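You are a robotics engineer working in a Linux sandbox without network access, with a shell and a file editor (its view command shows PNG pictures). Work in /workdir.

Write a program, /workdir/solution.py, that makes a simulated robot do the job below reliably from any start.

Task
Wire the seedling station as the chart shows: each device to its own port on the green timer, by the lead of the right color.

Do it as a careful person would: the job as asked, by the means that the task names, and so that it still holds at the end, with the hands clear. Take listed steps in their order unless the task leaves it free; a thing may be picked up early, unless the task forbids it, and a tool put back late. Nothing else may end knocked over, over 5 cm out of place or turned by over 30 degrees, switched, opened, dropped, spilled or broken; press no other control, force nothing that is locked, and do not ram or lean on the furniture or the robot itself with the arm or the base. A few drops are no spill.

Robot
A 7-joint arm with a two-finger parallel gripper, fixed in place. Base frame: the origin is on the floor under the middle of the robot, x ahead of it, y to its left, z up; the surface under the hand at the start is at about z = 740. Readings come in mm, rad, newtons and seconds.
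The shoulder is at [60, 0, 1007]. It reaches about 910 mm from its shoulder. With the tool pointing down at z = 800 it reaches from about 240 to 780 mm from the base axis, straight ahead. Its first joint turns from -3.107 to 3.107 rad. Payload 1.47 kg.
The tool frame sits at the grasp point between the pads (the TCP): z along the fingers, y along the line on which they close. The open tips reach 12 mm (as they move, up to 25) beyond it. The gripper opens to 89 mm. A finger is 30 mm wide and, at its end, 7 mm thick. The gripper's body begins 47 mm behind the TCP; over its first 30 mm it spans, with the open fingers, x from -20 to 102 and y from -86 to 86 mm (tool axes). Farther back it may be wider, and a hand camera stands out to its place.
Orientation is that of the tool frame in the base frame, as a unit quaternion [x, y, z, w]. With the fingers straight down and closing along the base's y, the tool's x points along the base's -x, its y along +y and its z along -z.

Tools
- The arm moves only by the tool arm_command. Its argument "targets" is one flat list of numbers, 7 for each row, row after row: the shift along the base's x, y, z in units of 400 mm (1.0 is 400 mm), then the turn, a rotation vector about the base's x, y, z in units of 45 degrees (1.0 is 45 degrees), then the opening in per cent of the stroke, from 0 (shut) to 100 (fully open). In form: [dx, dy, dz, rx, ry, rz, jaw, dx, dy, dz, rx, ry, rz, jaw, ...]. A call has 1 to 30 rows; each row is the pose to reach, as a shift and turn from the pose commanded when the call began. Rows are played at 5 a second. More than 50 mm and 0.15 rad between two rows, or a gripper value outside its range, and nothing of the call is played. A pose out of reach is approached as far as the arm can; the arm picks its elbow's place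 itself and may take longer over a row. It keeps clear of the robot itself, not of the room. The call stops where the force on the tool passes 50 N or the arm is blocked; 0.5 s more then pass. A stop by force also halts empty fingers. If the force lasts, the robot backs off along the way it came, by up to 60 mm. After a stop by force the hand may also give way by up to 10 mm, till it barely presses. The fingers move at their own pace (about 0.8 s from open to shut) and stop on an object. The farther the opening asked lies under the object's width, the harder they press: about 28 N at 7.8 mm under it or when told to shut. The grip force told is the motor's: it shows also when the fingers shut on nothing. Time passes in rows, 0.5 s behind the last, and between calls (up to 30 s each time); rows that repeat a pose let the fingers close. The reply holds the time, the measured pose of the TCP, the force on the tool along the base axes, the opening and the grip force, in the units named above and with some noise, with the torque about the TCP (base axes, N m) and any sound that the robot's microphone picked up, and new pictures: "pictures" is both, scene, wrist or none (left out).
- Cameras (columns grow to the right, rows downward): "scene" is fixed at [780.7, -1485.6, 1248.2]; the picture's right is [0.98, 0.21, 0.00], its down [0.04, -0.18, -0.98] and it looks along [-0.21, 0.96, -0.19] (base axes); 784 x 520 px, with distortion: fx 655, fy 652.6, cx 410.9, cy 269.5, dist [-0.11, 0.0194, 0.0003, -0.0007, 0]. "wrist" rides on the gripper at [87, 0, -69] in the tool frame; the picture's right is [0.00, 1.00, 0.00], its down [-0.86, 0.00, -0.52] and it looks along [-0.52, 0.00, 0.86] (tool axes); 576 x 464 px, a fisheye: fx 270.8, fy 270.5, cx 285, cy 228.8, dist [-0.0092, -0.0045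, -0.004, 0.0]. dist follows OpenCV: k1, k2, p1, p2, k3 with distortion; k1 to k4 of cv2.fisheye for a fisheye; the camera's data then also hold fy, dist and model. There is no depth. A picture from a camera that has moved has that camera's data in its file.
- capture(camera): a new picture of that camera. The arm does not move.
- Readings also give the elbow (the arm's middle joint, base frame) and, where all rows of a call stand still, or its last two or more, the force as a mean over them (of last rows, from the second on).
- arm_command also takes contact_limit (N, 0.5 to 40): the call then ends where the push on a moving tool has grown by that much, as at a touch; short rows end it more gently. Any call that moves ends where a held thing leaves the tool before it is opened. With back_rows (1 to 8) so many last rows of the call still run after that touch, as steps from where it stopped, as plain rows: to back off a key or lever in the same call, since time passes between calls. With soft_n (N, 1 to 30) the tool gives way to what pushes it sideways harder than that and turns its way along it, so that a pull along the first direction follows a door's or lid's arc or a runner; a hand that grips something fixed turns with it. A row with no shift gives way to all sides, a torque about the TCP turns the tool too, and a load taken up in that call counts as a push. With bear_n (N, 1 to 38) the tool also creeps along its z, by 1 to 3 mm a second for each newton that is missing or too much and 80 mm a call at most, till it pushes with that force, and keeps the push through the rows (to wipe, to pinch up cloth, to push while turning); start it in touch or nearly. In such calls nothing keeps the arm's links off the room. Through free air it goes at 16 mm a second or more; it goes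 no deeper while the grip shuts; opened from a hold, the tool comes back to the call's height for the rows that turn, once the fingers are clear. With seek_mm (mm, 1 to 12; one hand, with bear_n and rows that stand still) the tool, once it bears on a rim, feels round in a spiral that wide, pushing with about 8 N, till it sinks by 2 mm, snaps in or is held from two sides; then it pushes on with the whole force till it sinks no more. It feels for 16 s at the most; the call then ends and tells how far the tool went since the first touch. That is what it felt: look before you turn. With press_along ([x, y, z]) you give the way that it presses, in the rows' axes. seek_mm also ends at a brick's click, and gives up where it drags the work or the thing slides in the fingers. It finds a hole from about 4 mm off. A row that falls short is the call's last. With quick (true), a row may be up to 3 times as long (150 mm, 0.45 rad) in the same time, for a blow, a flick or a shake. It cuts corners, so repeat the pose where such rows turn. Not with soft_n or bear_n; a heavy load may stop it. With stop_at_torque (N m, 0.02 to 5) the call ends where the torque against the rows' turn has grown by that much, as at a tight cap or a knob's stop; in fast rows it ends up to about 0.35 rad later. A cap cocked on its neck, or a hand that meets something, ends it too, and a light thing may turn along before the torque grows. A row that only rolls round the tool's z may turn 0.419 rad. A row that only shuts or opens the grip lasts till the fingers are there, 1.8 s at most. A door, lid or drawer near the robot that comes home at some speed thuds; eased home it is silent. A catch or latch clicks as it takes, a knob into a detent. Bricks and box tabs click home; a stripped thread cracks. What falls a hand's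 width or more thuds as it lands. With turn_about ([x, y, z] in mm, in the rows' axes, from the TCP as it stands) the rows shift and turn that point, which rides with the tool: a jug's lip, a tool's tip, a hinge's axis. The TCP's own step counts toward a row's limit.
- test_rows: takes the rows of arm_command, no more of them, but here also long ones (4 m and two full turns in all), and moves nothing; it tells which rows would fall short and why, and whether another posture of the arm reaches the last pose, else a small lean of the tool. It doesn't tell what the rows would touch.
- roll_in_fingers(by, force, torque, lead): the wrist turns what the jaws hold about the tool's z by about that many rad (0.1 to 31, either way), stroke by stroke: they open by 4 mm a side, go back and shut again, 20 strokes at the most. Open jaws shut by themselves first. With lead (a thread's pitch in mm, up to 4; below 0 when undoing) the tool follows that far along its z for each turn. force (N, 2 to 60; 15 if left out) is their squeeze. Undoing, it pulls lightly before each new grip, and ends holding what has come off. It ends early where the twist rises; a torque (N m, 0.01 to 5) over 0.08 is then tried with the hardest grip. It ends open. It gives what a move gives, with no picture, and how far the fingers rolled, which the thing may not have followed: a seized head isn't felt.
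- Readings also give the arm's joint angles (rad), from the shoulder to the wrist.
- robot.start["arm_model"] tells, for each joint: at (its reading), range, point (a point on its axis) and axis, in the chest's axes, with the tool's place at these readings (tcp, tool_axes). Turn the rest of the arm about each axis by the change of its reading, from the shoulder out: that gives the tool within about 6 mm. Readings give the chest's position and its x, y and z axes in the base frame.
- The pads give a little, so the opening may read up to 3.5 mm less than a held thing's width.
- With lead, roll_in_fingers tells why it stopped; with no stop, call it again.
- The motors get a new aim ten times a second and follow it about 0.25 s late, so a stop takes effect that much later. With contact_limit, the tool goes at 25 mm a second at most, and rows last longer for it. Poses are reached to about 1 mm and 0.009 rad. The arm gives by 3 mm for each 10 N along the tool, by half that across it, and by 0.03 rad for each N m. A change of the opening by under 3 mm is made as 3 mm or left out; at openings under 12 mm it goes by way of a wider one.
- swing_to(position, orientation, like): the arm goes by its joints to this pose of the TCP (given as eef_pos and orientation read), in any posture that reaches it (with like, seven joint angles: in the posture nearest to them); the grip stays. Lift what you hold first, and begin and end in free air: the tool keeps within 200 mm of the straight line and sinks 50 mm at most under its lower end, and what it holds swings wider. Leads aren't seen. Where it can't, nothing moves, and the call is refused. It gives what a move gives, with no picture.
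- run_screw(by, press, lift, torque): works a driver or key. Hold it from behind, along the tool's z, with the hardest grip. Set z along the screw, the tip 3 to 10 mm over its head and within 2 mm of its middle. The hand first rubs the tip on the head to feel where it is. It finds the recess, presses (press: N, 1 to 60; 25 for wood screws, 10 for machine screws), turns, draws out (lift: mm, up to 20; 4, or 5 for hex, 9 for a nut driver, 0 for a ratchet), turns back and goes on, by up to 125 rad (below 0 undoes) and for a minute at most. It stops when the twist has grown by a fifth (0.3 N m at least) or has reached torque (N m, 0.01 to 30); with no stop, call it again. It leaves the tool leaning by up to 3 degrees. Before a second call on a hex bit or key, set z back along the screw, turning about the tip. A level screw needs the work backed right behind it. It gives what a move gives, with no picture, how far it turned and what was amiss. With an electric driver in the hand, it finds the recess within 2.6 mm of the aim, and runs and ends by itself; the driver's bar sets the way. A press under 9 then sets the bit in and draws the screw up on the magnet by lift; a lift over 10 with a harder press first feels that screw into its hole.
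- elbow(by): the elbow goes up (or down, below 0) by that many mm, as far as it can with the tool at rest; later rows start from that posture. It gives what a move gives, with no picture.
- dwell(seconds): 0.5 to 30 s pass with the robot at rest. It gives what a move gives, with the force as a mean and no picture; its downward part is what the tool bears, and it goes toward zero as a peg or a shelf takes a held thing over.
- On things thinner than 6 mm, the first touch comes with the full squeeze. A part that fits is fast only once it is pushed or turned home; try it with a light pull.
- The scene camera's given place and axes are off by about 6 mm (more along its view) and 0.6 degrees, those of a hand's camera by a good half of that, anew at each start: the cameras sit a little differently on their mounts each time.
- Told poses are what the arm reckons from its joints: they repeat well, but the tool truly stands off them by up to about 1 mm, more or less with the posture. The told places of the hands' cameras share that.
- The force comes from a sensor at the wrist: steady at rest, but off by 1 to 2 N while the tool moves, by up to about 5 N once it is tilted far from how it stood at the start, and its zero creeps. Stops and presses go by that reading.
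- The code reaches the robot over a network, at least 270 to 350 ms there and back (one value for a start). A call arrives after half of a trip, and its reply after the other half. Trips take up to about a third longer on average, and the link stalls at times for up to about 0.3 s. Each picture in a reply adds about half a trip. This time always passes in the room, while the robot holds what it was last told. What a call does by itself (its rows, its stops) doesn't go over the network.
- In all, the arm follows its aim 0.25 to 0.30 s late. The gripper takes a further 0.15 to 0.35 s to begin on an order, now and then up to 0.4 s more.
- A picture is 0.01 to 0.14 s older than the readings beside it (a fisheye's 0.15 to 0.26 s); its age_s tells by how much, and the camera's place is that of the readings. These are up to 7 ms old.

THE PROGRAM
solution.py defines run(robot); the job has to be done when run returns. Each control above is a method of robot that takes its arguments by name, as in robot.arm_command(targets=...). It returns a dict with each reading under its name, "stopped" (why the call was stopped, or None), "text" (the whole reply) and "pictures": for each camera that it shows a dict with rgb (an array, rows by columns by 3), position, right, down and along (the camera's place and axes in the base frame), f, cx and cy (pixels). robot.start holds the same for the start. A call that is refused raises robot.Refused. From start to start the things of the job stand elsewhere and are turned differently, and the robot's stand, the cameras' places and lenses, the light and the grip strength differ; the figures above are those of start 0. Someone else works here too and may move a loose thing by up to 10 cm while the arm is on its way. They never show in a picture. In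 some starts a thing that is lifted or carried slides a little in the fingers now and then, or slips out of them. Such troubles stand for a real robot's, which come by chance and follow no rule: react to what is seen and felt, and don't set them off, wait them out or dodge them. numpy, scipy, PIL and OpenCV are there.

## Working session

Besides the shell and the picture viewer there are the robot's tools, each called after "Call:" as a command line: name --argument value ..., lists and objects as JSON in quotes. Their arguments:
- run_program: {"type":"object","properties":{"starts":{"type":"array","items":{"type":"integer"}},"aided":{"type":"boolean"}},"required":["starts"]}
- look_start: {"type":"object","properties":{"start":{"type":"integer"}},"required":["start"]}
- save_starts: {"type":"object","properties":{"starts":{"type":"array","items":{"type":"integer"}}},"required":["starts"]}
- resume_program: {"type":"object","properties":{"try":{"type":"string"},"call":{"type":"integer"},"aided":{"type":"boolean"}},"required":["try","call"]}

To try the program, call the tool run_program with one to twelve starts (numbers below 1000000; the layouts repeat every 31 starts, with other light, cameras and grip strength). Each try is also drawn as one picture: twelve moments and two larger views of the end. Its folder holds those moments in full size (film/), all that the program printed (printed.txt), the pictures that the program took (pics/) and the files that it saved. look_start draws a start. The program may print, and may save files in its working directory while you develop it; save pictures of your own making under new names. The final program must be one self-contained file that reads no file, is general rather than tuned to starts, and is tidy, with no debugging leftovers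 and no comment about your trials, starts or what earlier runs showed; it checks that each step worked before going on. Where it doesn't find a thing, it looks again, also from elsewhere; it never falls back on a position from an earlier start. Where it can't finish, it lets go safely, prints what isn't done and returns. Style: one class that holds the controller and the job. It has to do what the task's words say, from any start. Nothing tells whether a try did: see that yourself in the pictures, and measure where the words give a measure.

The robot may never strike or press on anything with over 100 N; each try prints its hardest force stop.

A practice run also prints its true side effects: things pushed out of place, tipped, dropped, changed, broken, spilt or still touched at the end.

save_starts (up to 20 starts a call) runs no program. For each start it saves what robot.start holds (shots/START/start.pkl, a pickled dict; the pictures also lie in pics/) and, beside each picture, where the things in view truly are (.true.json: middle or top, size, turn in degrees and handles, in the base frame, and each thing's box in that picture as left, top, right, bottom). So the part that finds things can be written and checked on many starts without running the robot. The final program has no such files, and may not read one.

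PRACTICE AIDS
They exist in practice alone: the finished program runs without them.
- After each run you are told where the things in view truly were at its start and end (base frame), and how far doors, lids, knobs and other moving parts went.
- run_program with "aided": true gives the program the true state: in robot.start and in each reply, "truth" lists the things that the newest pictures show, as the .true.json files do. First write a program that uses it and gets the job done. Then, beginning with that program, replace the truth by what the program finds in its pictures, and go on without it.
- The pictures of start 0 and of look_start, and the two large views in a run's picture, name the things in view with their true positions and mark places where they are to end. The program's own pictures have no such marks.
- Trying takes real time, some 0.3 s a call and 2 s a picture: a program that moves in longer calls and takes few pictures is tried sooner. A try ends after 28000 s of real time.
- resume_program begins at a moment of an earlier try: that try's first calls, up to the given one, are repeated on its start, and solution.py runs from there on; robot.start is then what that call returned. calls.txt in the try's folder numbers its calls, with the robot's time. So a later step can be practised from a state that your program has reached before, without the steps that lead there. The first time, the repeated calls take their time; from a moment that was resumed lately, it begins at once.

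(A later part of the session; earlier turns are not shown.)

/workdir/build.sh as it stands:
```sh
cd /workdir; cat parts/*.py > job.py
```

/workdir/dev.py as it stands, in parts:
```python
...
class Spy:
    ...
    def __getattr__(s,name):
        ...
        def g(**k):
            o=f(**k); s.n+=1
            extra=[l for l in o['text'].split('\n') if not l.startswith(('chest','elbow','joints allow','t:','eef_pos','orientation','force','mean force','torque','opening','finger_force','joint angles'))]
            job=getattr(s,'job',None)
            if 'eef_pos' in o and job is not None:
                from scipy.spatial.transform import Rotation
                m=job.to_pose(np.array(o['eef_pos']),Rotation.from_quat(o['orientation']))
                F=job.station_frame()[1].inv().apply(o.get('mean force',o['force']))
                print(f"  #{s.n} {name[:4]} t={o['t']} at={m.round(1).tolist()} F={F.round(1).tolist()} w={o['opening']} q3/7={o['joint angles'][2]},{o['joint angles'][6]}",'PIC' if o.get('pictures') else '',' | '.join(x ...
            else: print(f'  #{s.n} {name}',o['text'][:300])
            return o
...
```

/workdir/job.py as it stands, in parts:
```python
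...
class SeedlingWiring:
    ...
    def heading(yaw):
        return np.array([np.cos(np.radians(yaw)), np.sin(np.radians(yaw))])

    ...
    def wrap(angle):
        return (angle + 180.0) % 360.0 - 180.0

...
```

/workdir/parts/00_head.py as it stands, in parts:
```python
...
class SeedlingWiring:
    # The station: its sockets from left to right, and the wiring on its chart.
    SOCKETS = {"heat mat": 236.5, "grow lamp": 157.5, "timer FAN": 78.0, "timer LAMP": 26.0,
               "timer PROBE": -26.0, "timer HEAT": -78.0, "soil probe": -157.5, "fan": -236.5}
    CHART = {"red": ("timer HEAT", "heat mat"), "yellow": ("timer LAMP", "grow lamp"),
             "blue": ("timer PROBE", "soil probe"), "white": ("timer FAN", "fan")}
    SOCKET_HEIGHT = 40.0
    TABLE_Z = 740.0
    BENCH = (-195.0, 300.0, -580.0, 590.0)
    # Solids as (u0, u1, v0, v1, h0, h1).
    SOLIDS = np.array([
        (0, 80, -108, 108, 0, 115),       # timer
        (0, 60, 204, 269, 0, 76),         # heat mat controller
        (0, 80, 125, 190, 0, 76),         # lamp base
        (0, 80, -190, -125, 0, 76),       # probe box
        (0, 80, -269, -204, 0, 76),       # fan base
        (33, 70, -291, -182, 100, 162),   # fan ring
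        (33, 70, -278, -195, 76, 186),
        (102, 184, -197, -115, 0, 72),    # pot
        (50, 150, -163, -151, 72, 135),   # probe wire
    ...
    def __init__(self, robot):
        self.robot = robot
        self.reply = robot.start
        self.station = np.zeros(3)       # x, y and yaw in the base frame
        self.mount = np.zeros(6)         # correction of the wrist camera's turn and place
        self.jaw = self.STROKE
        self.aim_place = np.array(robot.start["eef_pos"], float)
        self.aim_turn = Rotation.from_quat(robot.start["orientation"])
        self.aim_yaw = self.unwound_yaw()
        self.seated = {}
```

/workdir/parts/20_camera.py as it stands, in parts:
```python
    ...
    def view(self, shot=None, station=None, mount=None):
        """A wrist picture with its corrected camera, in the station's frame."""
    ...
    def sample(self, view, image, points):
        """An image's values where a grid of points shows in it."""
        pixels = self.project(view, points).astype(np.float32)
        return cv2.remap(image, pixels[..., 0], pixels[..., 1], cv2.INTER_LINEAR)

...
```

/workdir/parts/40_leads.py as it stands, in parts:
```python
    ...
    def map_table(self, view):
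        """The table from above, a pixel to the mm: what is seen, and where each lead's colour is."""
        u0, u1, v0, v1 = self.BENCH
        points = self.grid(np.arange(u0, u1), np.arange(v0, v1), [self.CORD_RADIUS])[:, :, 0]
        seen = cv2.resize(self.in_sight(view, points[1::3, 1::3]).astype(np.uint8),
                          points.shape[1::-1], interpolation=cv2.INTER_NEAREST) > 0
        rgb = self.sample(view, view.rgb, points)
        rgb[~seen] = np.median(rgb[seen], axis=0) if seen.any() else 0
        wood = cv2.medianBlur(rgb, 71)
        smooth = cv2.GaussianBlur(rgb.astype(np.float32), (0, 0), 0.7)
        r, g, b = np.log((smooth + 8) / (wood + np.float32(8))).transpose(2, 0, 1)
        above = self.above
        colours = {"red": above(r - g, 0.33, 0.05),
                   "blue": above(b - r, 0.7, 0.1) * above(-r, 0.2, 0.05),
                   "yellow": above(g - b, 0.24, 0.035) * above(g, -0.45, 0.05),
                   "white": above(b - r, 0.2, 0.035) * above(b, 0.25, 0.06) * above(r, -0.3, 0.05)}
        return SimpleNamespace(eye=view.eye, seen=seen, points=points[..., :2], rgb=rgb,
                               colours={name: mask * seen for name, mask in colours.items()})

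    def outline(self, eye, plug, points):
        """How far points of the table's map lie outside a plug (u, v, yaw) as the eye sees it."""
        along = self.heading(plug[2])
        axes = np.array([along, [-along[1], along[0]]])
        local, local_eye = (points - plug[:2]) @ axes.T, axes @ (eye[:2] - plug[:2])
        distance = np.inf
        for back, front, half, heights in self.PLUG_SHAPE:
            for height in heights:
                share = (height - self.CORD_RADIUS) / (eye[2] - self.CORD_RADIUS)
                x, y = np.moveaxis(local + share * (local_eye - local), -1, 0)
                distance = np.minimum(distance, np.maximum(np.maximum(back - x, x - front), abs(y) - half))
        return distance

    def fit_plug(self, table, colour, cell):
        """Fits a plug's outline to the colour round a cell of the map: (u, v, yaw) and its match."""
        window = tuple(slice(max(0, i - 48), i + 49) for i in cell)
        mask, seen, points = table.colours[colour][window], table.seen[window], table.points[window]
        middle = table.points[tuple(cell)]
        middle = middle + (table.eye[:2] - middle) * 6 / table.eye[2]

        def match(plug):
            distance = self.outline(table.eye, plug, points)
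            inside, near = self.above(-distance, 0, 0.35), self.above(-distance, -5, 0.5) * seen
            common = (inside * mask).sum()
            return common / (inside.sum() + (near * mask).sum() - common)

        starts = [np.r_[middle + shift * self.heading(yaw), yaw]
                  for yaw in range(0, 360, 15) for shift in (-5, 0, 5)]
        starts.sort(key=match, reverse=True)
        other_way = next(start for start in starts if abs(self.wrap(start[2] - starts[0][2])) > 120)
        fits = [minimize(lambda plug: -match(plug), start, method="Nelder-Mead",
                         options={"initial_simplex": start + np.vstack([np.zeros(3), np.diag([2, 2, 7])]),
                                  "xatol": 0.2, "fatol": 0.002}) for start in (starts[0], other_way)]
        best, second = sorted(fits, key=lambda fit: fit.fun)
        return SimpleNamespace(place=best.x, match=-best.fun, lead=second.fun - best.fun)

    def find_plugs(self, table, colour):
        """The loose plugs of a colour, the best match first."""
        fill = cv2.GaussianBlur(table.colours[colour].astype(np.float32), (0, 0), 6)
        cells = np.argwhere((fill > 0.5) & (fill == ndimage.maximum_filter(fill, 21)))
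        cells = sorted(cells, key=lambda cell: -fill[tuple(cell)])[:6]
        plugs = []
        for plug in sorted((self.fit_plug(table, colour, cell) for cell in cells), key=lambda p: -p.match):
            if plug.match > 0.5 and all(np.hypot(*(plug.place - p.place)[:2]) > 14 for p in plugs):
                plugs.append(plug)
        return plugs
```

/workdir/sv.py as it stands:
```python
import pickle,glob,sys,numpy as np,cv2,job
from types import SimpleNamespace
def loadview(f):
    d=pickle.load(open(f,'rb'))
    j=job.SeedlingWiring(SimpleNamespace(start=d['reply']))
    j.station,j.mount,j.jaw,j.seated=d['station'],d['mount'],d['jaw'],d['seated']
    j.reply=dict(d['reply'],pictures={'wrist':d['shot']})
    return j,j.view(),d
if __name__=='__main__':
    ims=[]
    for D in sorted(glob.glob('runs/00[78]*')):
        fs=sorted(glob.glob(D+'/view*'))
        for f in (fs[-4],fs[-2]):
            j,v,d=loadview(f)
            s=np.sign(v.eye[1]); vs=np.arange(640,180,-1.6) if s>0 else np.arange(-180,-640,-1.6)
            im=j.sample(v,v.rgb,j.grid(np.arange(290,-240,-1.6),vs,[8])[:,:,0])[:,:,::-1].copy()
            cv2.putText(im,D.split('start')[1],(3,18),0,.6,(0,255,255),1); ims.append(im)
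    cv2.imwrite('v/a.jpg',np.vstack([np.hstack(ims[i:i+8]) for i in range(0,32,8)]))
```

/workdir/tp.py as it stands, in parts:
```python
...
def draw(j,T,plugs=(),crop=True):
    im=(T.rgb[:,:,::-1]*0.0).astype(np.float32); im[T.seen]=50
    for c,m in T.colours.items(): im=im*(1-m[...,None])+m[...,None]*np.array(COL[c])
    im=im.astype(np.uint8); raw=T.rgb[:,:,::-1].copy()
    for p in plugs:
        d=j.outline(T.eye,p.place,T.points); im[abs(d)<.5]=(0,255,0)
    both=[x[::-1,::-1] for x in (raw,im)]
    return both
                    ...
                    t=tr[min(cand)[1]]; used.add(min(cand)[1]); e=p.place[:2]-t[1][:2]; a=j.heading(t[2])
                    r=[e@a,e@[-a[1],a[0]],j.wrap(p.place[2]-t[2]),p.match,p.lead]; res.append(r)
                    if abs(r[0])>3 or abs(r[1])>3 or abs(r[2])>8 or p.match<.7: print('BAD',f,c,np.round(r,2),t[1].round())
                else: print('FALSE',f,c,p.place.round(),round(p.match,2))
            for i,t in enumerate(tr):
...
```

View /workdir/v/a.jpg

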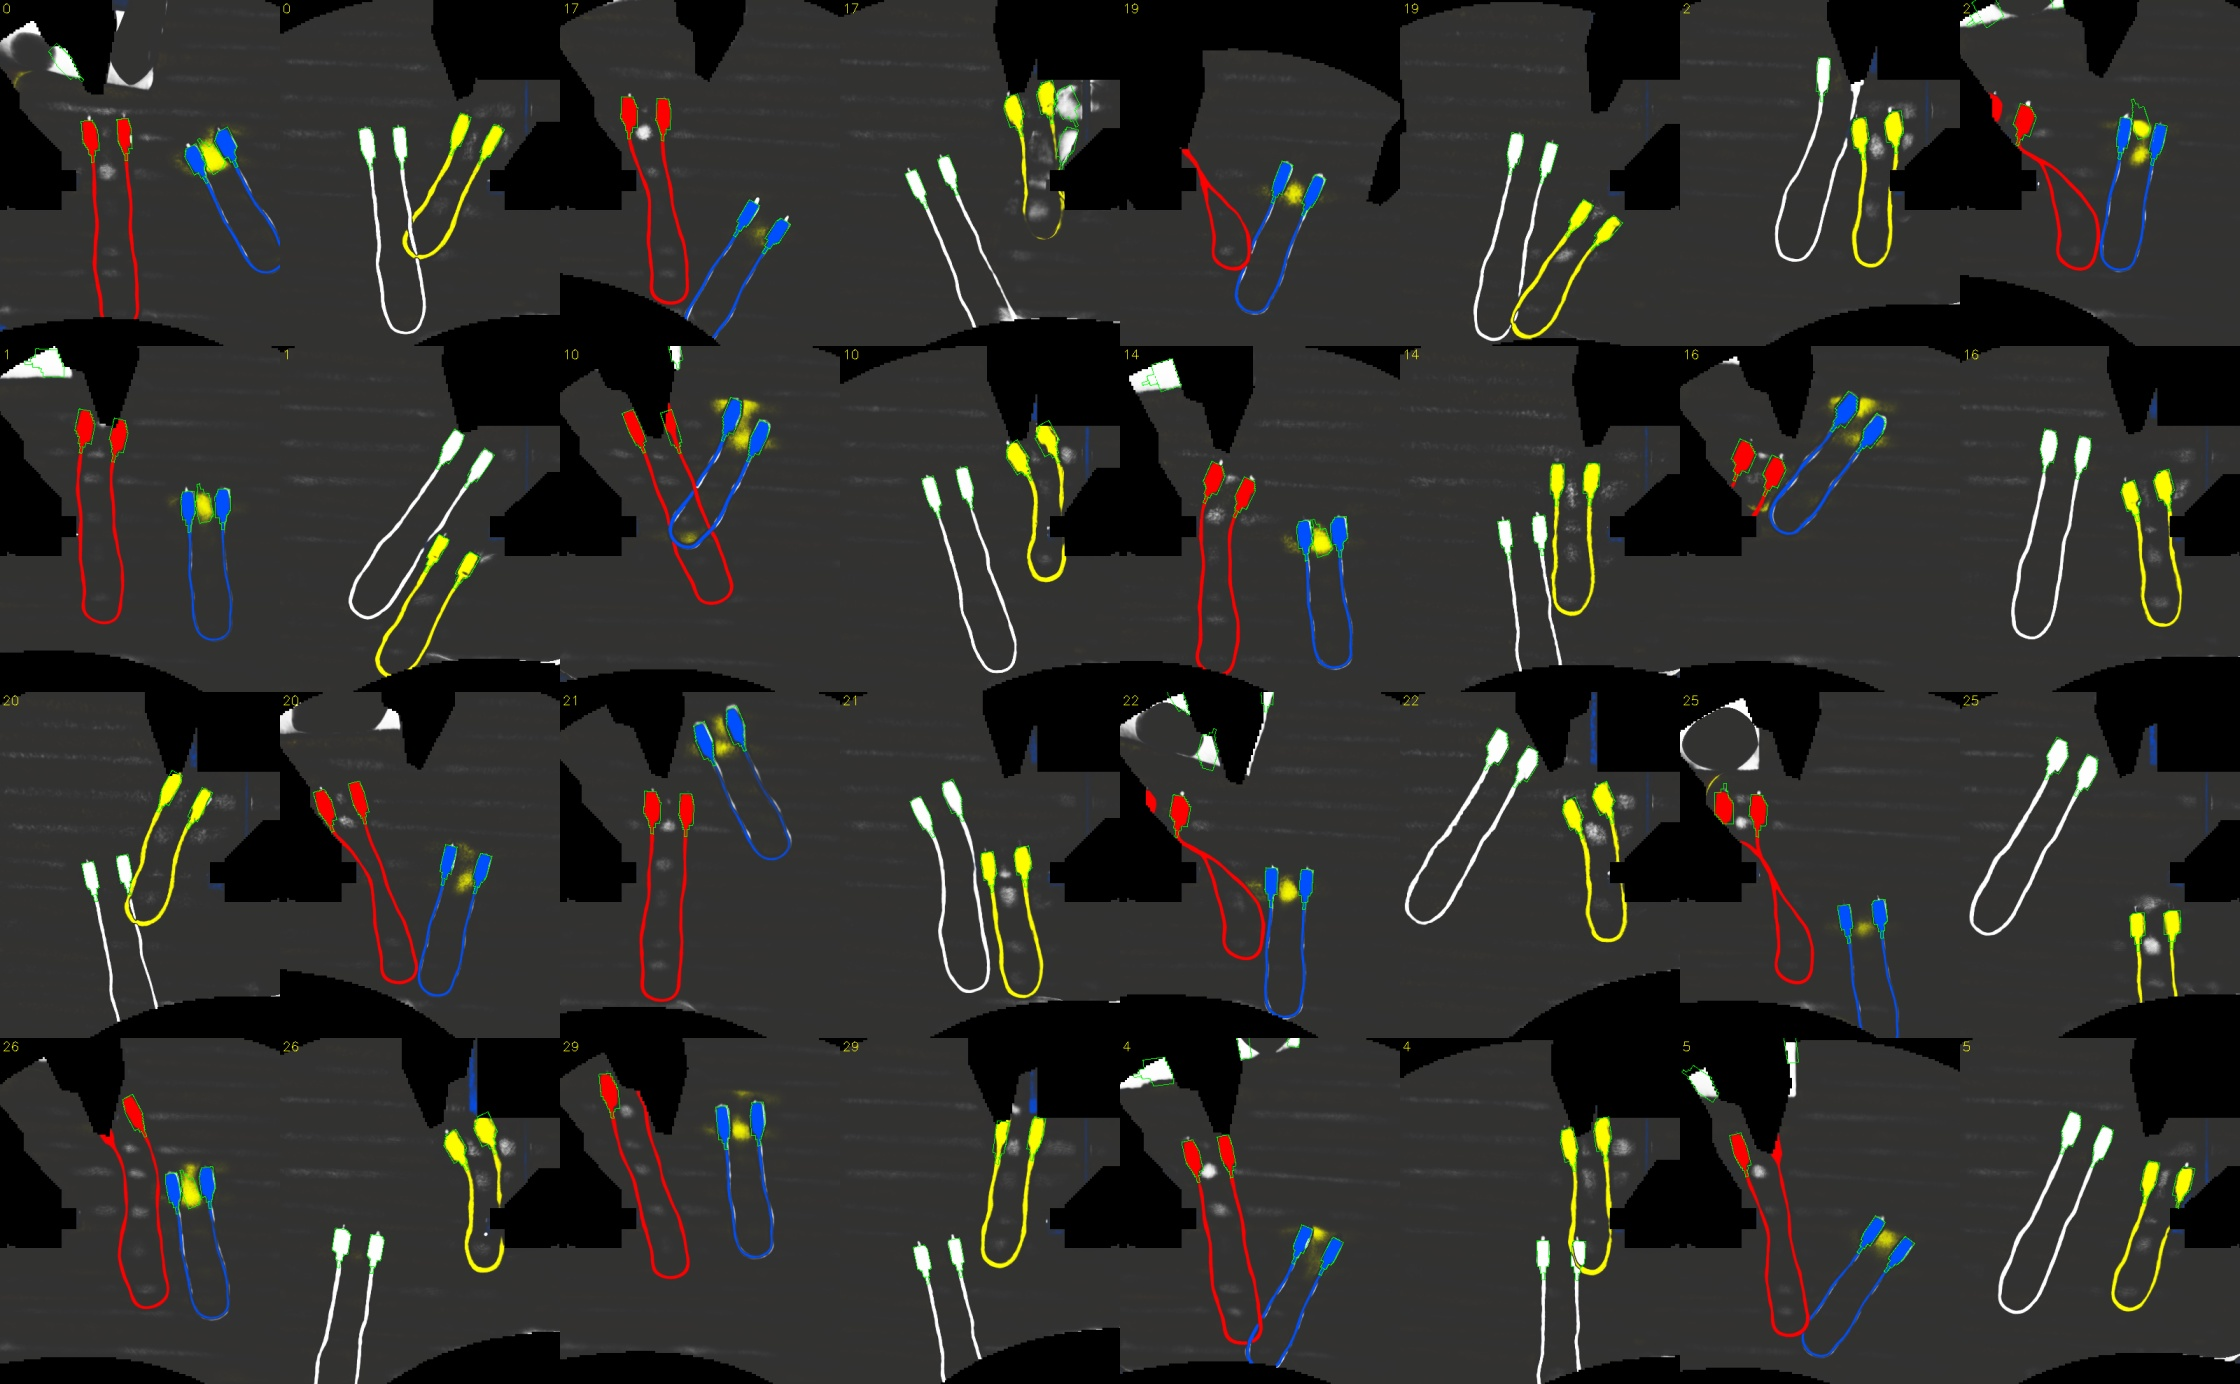

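```bash
cd /workdir && python - <<'E'
p='/workdir/parts/40_leads.py'; s=open(p).read()
a=s.index("        rgb = self.sample(view, view.rgb, points)"); b=s.index("    def outline")
s=s[:a]+'''        rgb = cv2.GaussianBlur(self.sample(view, view.rgb, points).astype(np.float32), (0, 0), 0.7)
        r, g, b = np.log(rgb + 8).transpose(2, 0, 1)
        tones = np.dstack([r - g, g - b, g - 4.0])
        tones[~seen] = np.median(tones[seen], axis=0) if seen.any() else 0
        wood = cv2.medianBlur(np.clip(128.5 + 80 * tones[::3, ::3], 0, 255).astype(np.uint8), 25)
        wood = (cv2.resize(wood.astype(np.float32), seen.shape[::-1]) - 128) / 80
        redder, yellower, lighter = (tones - wood).transpose(2, 0, 1)
        bluer, above = -redder - yellower, self.above
        chart = (points[..., 0] > self.CHART_ZONE[0]) & (points[..., 1] < self.CHART_ZONE[3])
        colours = {"red": above(redder, 0.33, 0.05),
                   "blue": above(bluer, 0.75, 0.1) * above(b - r, 0.0, 0.05),
                   "yellow": above(yellower, 0.26, 0.035) * above(lighter, -0.45, 0.05),
                   "white": (above(bluer, 0.24, 0.035) * above(lighter - yellower, 0.25, 0.06)
                             * above(lighter + redder, -0.2, 0.05) * ~chart)}
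        return SimpleNamespace(eye=view.eye, seen=seen, points=points[..., :2], rgb=rgb,
                               colours={name: mask * seen for name, mask in colours.items()})

'''+s[b:]
a=s.index("    def fit_plug"); b=s.index("    def find_plugs")
s=s[:a]+'''    def on_map(self, layer, points):
        """A layer of the table's map at some points."""
        cells = np.moveaxis(points - self.BENCH[::2], -1, 0)
        return ndimage.map_coordinates(layer, cells, order=1, output=float)

    def tail(self, table, colour, plug):
        """How surely a cord leaves the back of a plug: 0 for none, 0.5 where that is hidden."""
        along = self.heading(plug[2])
        back, side = np.meshgrid(np.arange(20.0, 46, 2), np.linspace(-1, 1, 9))
        points = plug[:2] - back[..., None] * along + (side * (back - 12) / 5)[..., None] * [-along[1], along[0]]
        points = points + (points - table.eye[:2]) * 4 / table.eye[2]
        hidden = 1 - self.on_map(table.seen, points)
        return (self.on_map(table.colours[colour], points) + 0.5 * hidden).max(0).mean()

    def fit_plug(self, table, colour, cell):
        """Fits a plug's outline to the colour round a cell of the map."""
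        window = tuple(slice(max(0, i - 42), i + 43, 2) for i in cell)
        mask, seen, points = table.colours[colour][window], table.seen[window], table.points[window]
        middle = table.points[tuple(cell)]
        middle = middle + (table.eye[:2] - middle) * 6 / table.eye[2]

        def match(plug):
            distance = self.outline(table.eye, plug, points) - np.clip(plug[3], -0.5, 2.5)
            inside, near = self.above(-distance, 0, 0.4), self.above(-distance, -6, 0.5)
            common = (inside * mask).sum()
            return common / ((inside * (0.5 + 0.5 * seen)).sum() + (near * mask).sum() - common)

        def merit(plug):
            return match(plug) + 0.3 * self.tail(table, colour, plug)

        starts = [np.r_[middle + shift * self.heading(yaw), yaw, 1.0]
                  for yaw in range(0, 360, 15) for shift in (-5, 0, 5)]
        starts.sort(key=merit, reverse=True)
        other_way = next(start for start in starts if abs(self.wrap(start[2] - starts[0][2])) > 120)
        steps = np.vstack([np.zeros(4), np.diag([2, 2, 7, 0.7])])
        fits = [minimize(lambda plug: -match(plug), start, method="Nelder-Mead",
                         options={"initial_simplex": start + steps, "xatol": 0.2, "fatol": 0.002}).x
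                for start in (starts[0], other_way)]
        second, best = sorted(fits, key=merit)
        return SimpleNamespace(place=best[:3], match=match(best), sure=merit(best) - merit(second),
                               tail=self.tail(table, colour, best))

'''+s[b:]
open(p,'w').write(s)
p='/workdir/parts/00_head.py'; s=open(p).read()
s=s.replace("""    # Solids as (u0, u1, v0, v1, h0, h1).
""","""    # Solids as (u0, u1, v0, v1, h0, h1).
    CHART_ZONE = (175, 400, -480, 150, 0, 270)
""")
open(p,'w').write(s)
E
sed -i 's/p.match,p.lead\]/p.match,p.sure,p.tail]/; s/round(p.match,2))/round(p.match,2),round(p.tail,2))/; s/raw=T.rgb\[:,:,::-1\].copy()/raw=T.rgb[:,:,::-1].astype(np.uint8)/; s/>3 or abs(r\[1\])>3 /> 4 or abs(r[1])>4 /' tp.py; sh build.sh; python tp.py
```

```text
BAD runs/007_start0/view_011.pkl yellow [-3.    0.82  4.03  0.63  0.04  1.  ] [109. 334.   8.]
BAD runs/007_start0/view_011.pkl white [ 4.61 -0.51 -1.53  0.86  0.21  1.  ] [ 89. 418.   8.]
BAD runs/007_start0/view_011.pkl white [ 4.76 -0.09  1.97  0.84  0.21  1.  ] [ 87. 464.   8.]
BAD runs/007_start2/view_008.pkl white [-2.11  0.91  0.34  0.62  0.07  0.99] [184. 338.   8.]
MISS runs/007_start2/view_010.pkl red [ 140. -232.    8.]
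BAD runs/008_start10/view_007.pkl red [-9.92 -0.23 -4.13  0.65  0.13  1.  ] [ 195. -335.    8.]
BAD runs/008_start10/view_011.pkl yellow [ -7.27  -2.31 -12.31   0.53   0.16   1.  ] [162. 297.   8.]
FALSE runs/008_start14/view_008.pkl red [  88. -311.  342.] 0.53 1.0
BAD runs/008_start16/view_008.pkl red [-7.49 -0.5   6.82  0.67  0.13  0.79] [ 136. -276.    8.]
BAD runs/008_start16/view_011.pkl yellow [-5.31 -0.68 -4.14  0.69  0.16  0.97] [ 95. 301.   8.]
BAD runs/008_start20/view_011.pkl red [   0.4    -1.7  -172.51    0.68    0.03    0.48] [ 132. -249.    8.]
BAD runs/008_start21/view_008.pkl red [-2.81 -2.45 -0.19  0.58  0.1   1.  ] [ 131. -314.    8.]
BAD runs/008_start21/view_008.pkl blue [ 1.07 -4.41 -6.05  0.64  0.06  0.69] [ 223. -385.    8.]
MISS runs/008_start22/view_007.pkl red [ 134. -224.    8.]
BAD runs/008_start25/view_008.pkl red [ 1.39 -3.02 19.78  0.71  0.03  0.49] [ 131. -248.    8.]
BAD runs/008_start25/view_008.pkl red [-3.02  1.97  5.07  0.58  0.04  1.  ] [ 126. -296.    8.]
BAD runs/008_start26/view_011.pkl yellow [ -9.1   -3.15 -13.58   0.51   0.12   1.  ] [163. 301.   8.]
BAD runs/008_start29/view_010.pkl yellow [-10.11  -0.73  -2.31   0.7    0.13   0.99] [165. 358.   8.]
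FALSE runs/008_start29/view_011.pkl yellow [146. 362.  -3.] 0.57 1.0
BAD runs/008_start4/view_010.pkl white [ 1.22  0.   -1.31  0.66  0.3   1.  ] [-12. 337.   8.]
BAD runs/008_start4/view_011.pkl white [ 2.01  0.27 -2.25  0.69  0.3   1.  ] [-12. 337.   8.]
BAD runs/008_start5/view_007.pkl red [-6.59 -1.73 -2.24  0.55  0.16  0.98] [ 144. -316.    8.]
BAD runs/008_start5/view_008.pkl red [-10.11  -1.12   3.27   0.68   0.13   1.  ] [ 135. -268.    8.]
BAD runs/008_start5/view_011.pkl yellow [ -0.24  -1.07 168.8    0.75   0.01   0.67] [ 90. 274.   8.]
227 45.19996356964111
0 [ -10.11   -4.41 -172.51    0.51    0.01    0.48]
5 [-2.98 -2.35 -3.33  0.68  0.1   0.83]
50 [-0.36 -0.52 -0.33  0.82  0.25  1.  ]
95 [2.   0.88 1.96 0.85 0.35 1.  ]
100 [  4.76   2.97 168.8    0.87   0.4    1.  ]
```

View /workdir/v/a.jpg

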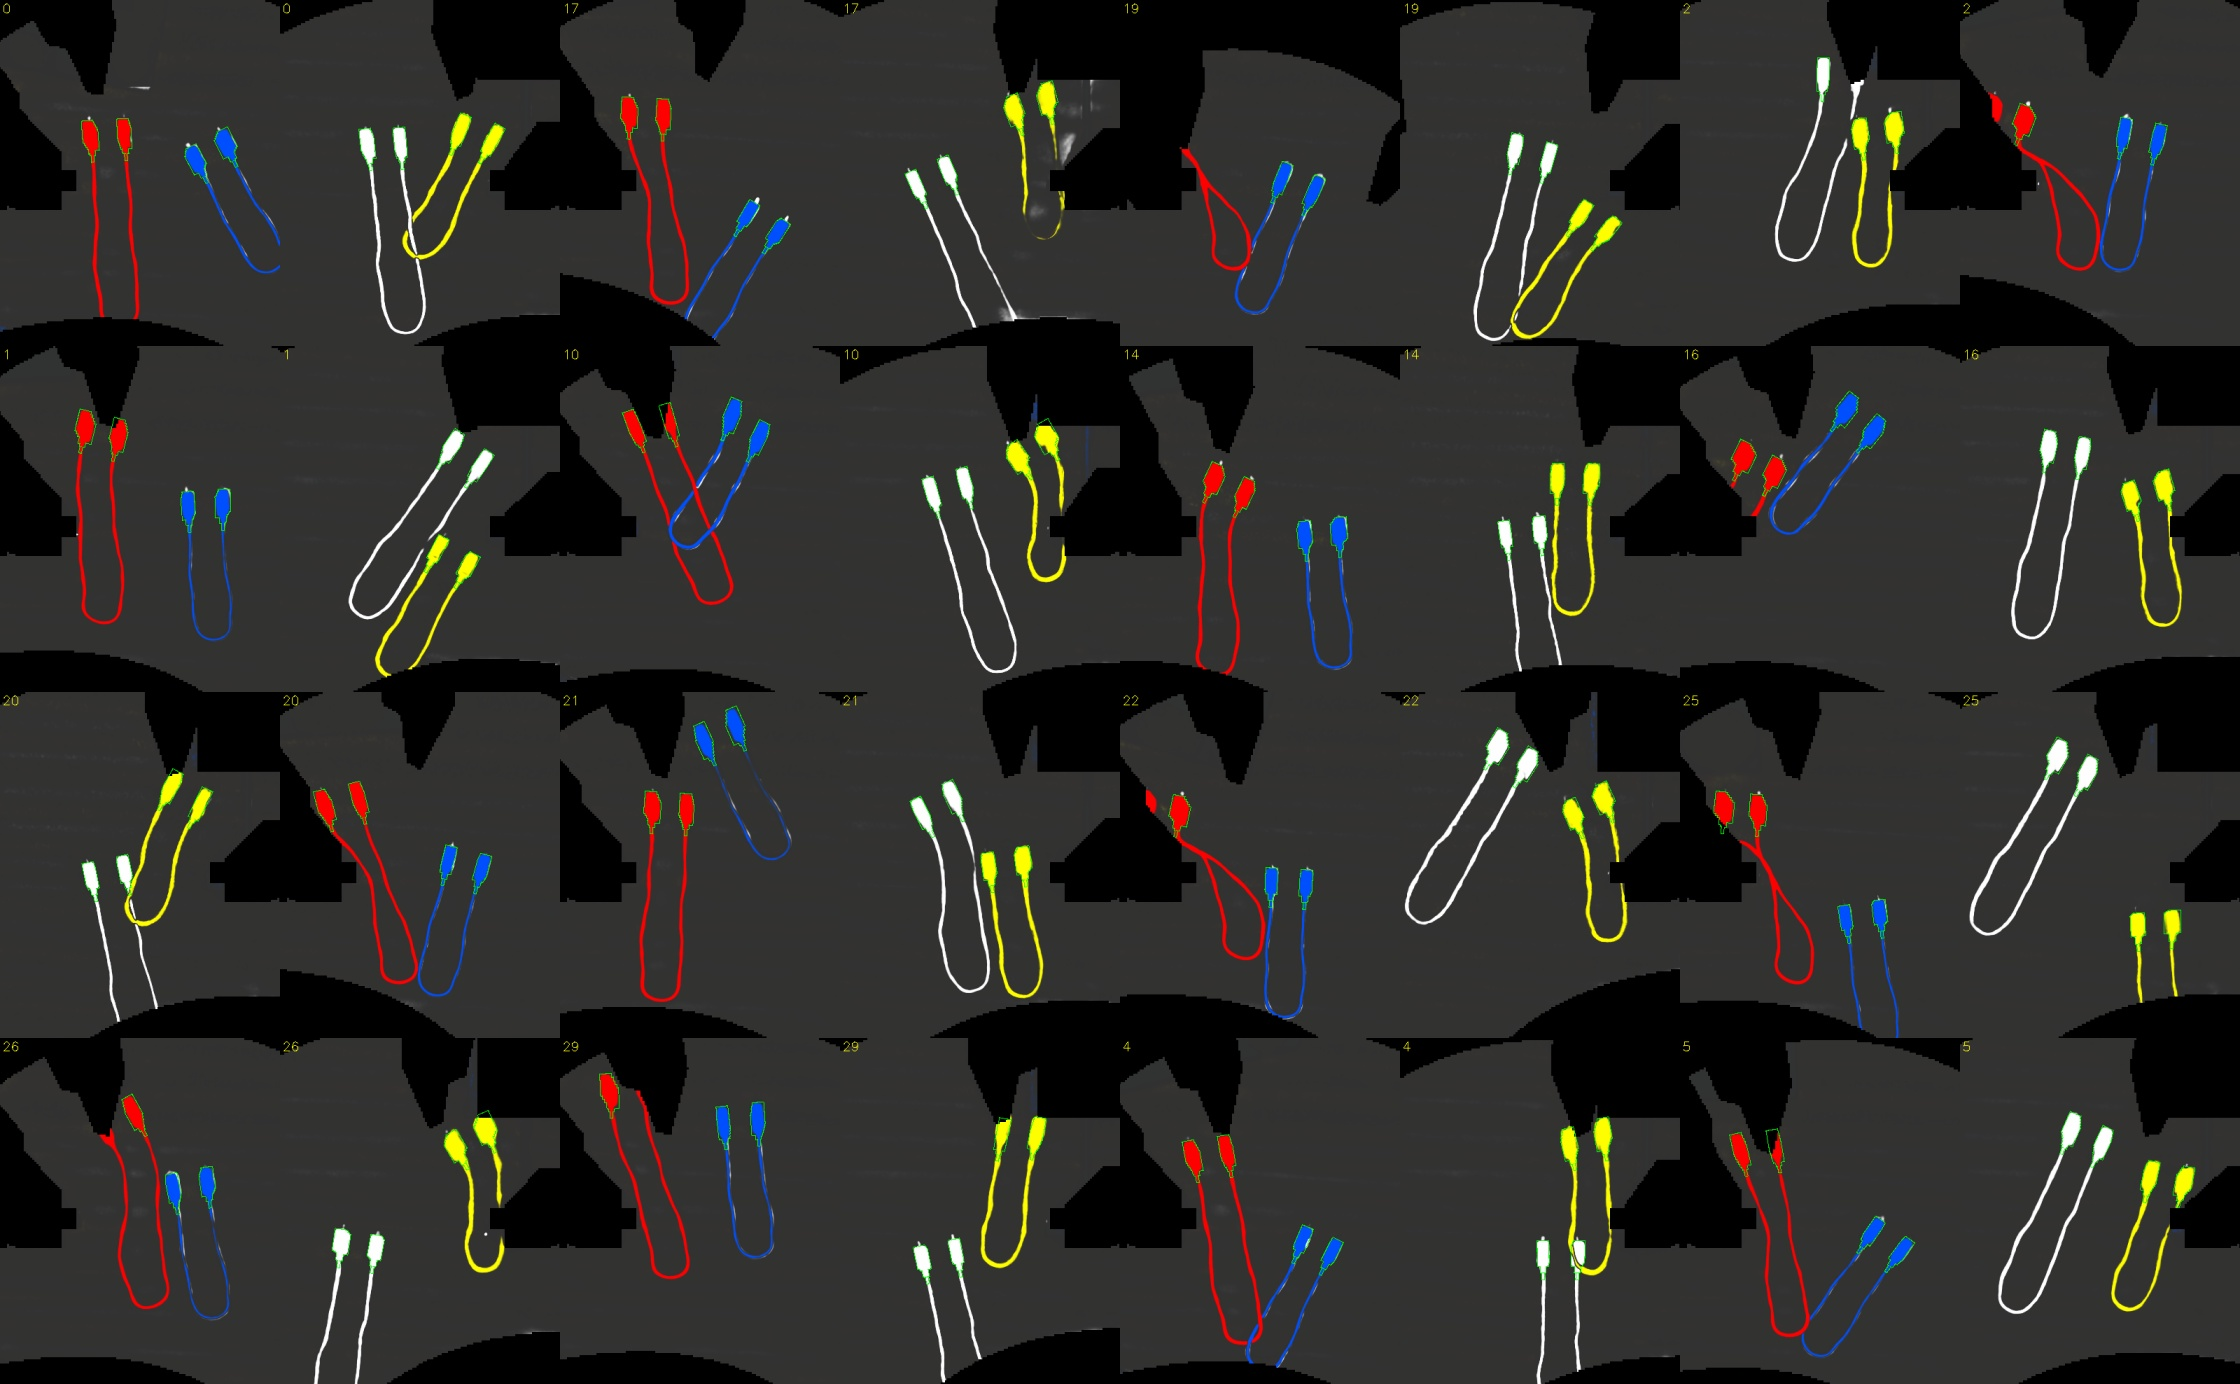

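```bash
cd /workdir && ls runs; for d in runs/004* runs/005* runs/006*; do echo $d; ls $d | head -20 | tr '\n' ' '; done; for f in $(grep -l snap runs/*/printed.txt); do echo $f; grep -v '^$' $f | sed 's/joint angles[^|]*|//; s/finger_force/ff/; s/orientation/q/' | cut -c1-260 | tail -22; done
```

```text
002_start1
004_start2
005_start2
006_start2
007_start0
007_start17
007_start19
007_start2
008_start1
008_start10
008_start14
008_start16
008_start20
008_start21
008_start22
008_start25
008_start26
008_start29
008_start4
008_start5
runs/004_start2
calls.txt film film.png pics printed.txt solution.py runs/005_start2
calls.txt film film.png pics printed.txt solution.py runs/006_start2
calls.txt film film.png pics printed.txt solution.py runs/006_start2/printed.txt
t: 25.1 | eef_pos: [408.7, -227.0, 799.3] | q: [0.002, 0.997, 0.001, 0.08] | force: [-3.5, 1.2, 2.0] | mean force: [-3.33, 1.06, 1.82] | torque: [0.06, 0.03, 0.06] | opening: 16.0 | ff: 28.3 | joint angles: [-0.826, 0.077, 0.229, 2.555, 0.199, 0.386, 2.367] 
t: 26.6 | eef_pos: [409.5, -227.0, 799.4] | q: [0.001, 0.997, 0.002, 0.079] | force: [-5.0, 0.6, 0.8] | mean force: [-4.98, 0.57, 0.74] | torque: [0.04, 0.08, 0.04] | opening: 16.0 | ff: 28.3 | joint angles: [-0.822, 0.079, 0.227, 2.552, 0.19, 0.391, 2.375] 
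t: 28.0 | eef_pos: [410.2, -227.1, 799.8] | q: [0.003, 0.997, 0.001, 0.077] | force: [-6.8, -0.2, -0.3] | mean force: [-6.7, -0.13, -0.44] | torque: [0.05, 0.15, 0.02] | opening: 16.0 | ff: 27.3 | joint angles: [-0.82, 0.08, 0.225, 2.546, 0.183, 0.396, 2.388] 
t: 29.6 | eef_pos: [410.8, -227.3, 799.8] | q: [0.003, 0.997, 0.002, 0.076] | force: [-8.7, 0.7, 0.6] | mean force: [-8.7, 0.79, 0.62] | torque: [0.05, 0.19, 0.04] | opening: 16.0 | ff: 27.7 | joint angles: [-0.819, 0.084, 0.225, 2.543, 0.182, 0.4, 2.389] 
t: 31.1 | eef_pos: [411.6, -226.8, 799.8] | q: [0.004, 0.997, 0.002, 0.075] | force: [-11.8, 0.7, 1.9] | mean force: [-11.78, 0.62, 1.81] | torque: [0.04, 0.16, 0.03] | opening: 16.0 | ff: 27.7 | joint angles: [-0.817, 0.086, 0.223, 2.539, 0.176, 0.403, 2.396]
t: 32.5 | eef_pos: [412.1, -226.9, 800.0] | q: [0.005, 0.997, 0.003, 0.073] | force: [-13.5, -0.2, 1.4] | mean force: [-13.44, -0.22, 1.38] | torque: [0.03, 0.26, 0.02] | opening: 16.0 | ff: 27.5 | joint angles: [-0.813, 0.087, 0.222, 2.534, 0.169, 0.408, 2.40
t: 33.9 | eef_pos: [412.6, -226.9, 800.2] | q: [0.006, 0.997, 0.003, 0.072] | force: [-16.1, -0.5, 2.2] | mean force: [-16.1, -0.48, 2.17] | torque: [0.05, 0.28, 0.01] | opening: 16.0 | ff: 27.8 | joint angles: [-0.812, 0.089, 0.22, 2.531, 0.164, 0.412, 2.412]
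t: 35.3 | eef_pos: [416.0, -227.1, 800.3] | q: [0.005, 0.997, 0.003, 0.071] | force: [-13.1, -0.7, -1.0] | mean force: [-13.02, -0.92, -1.16] | torque: [-0.01, 0.28, -0.01] | opening: 16.0 | ff: 28.1 |  heard: snap 
t: 36.8 | eef_pos: [416.3, -227.1, 800.4] | q: [0.005, 0.998, 0.004, 0.07] | force: [-16.3, -0.7, 0.4] | mean force: [-16.24, -0.67, 0.37] | torque: [-0.03, 0.35, 0.04] | opening: 16.0 | ff: 27.8 | joint angles: [-0.806, 0.098, 0.218, 2.517, 0.15, 0.421, 2.428
t: 38.3 | eef_pos: [416.4, -227.1, 800.5] | q: [0.006, 0.998, 0.005, 0.067] | force: [-19.8, -0.2, 0.6] | mean force: [-19.78, -0.19, 0.54] | torque: [-0.01, 0.46, 0.07] | opening: 16.0 | ff: 27.7 | joint angles: [-0.805, 0.099, 0.216, 2.512, 0.145, 0.429, 2.4
t: 39.8 | eef_pos: [416.5, -227.1, 800.6] | q: [0.006, 0.998, 0.005, 0.066] | force: [-22.5, -0.3, 1.6] | mean force: [-22.54, -0.18, 1.6] | torque: [0.01, 0.51, 0.09] | opening: 16.0 | ff: 27.9 | joint angles: [-0.803, 0.101, 0.215, 2.508, 0.14, 0.435, 2.438]
t: 41.3 | eef_pos: [416.5, -227.1, 801.0] | q: [0.006, 0.998, 0.006, 0.063] | force: [-25.5, 0.1, 1.6] | mean force: [-25.38, 0.03, 1.53] | torque: [-0.01, 0.6, 0.13] | opening: 16.0 | ff: 28.3 | joint angles: [-0.801, 0.103, 0.213, 2.503, 0.133, 0.443, 2.445]
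t: 42.7 | eef_pos: [416.6, -227.1, 801.0] | q: [0.006, 0.998, 0.007, 0.061] | force: [-28.1, 0.1, 2.7] | mean force: [-28.12, 0.13, 2.65] | torque: [-0.01, 0.66, 0.15] | opening: 16.0 | ff: 27.7 | joint angles: [-0.799, 0.105, 0.211, 2.499, 0.129, 0.449, 2.45]
t: 44.1 | eef_pos: [416.8, -227.1, 801.2] | q: [0.007, 0.998, 0.007, 0.058] | force: [-32.7, -0.2, 2.7] | mean force: [-32.62, -0.23, 2.74] | torque: [-0.01, 0.77, 0.18] | opening: 16.0 | ff: 27.7 | joint angles: [-0.796, 0.108, 0.208, 2.492, 0.119, 0.459, 2.4
t: 45.6 | eef_pos: [416.8, -227.1, 801.2] | q: [0.007, 0.998, 0.007, 0.058] | force: [-32.6, -0.2, 2.6] | mean force: [-32.68, -0.22, 2.68] | torque: [-0.01, 0.79, 0.19] | opening: 16.0 | ff: 27.7 | joint angles: [-0.796, 0.108, 0.208, 2.492, 0.119, 0.459, 2.4
['stopped', 'text', 't', 'eef_pos', 'q', 'force', 'mean force', 'torque', 'opening', 'ff', 'joint angles', 'elbow', "joints allow a turn about the tool's z of", 'chest position', 'chest axes', 'pictures']
t: 48.3 | eef_pos: [421.9, -228.9, 801.6] | q: [0.005, 0.998, 0.004, 0.065] | force: [-23.0, -3.9, -2.2] | mean force: [-25.24, -3.27, -0.95] | torque: [-0.02, 0.48, 0.22] | opening: 30.8 | ff: 0.0 | joint angles: [-0.796, 0.113, 0.211, 2.489, 0.129, 0.44, 2.4
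t: 50.1 | eef_pos: [425.8, -227.2, 867.4] | q: [0.002, 0.997, 0.0, 0.082] | force: [-0.2, -0.2, -0.1] | mean force: [-0.07, 0.02, 0.53] | torque: [0.03, -0.03, 0.01] | opening: 30.8 | ff: 0.1 | joint angles: [-0.796, -0.063, 0.211, 2.464, 0.18, 0.609, 2.421] 
```

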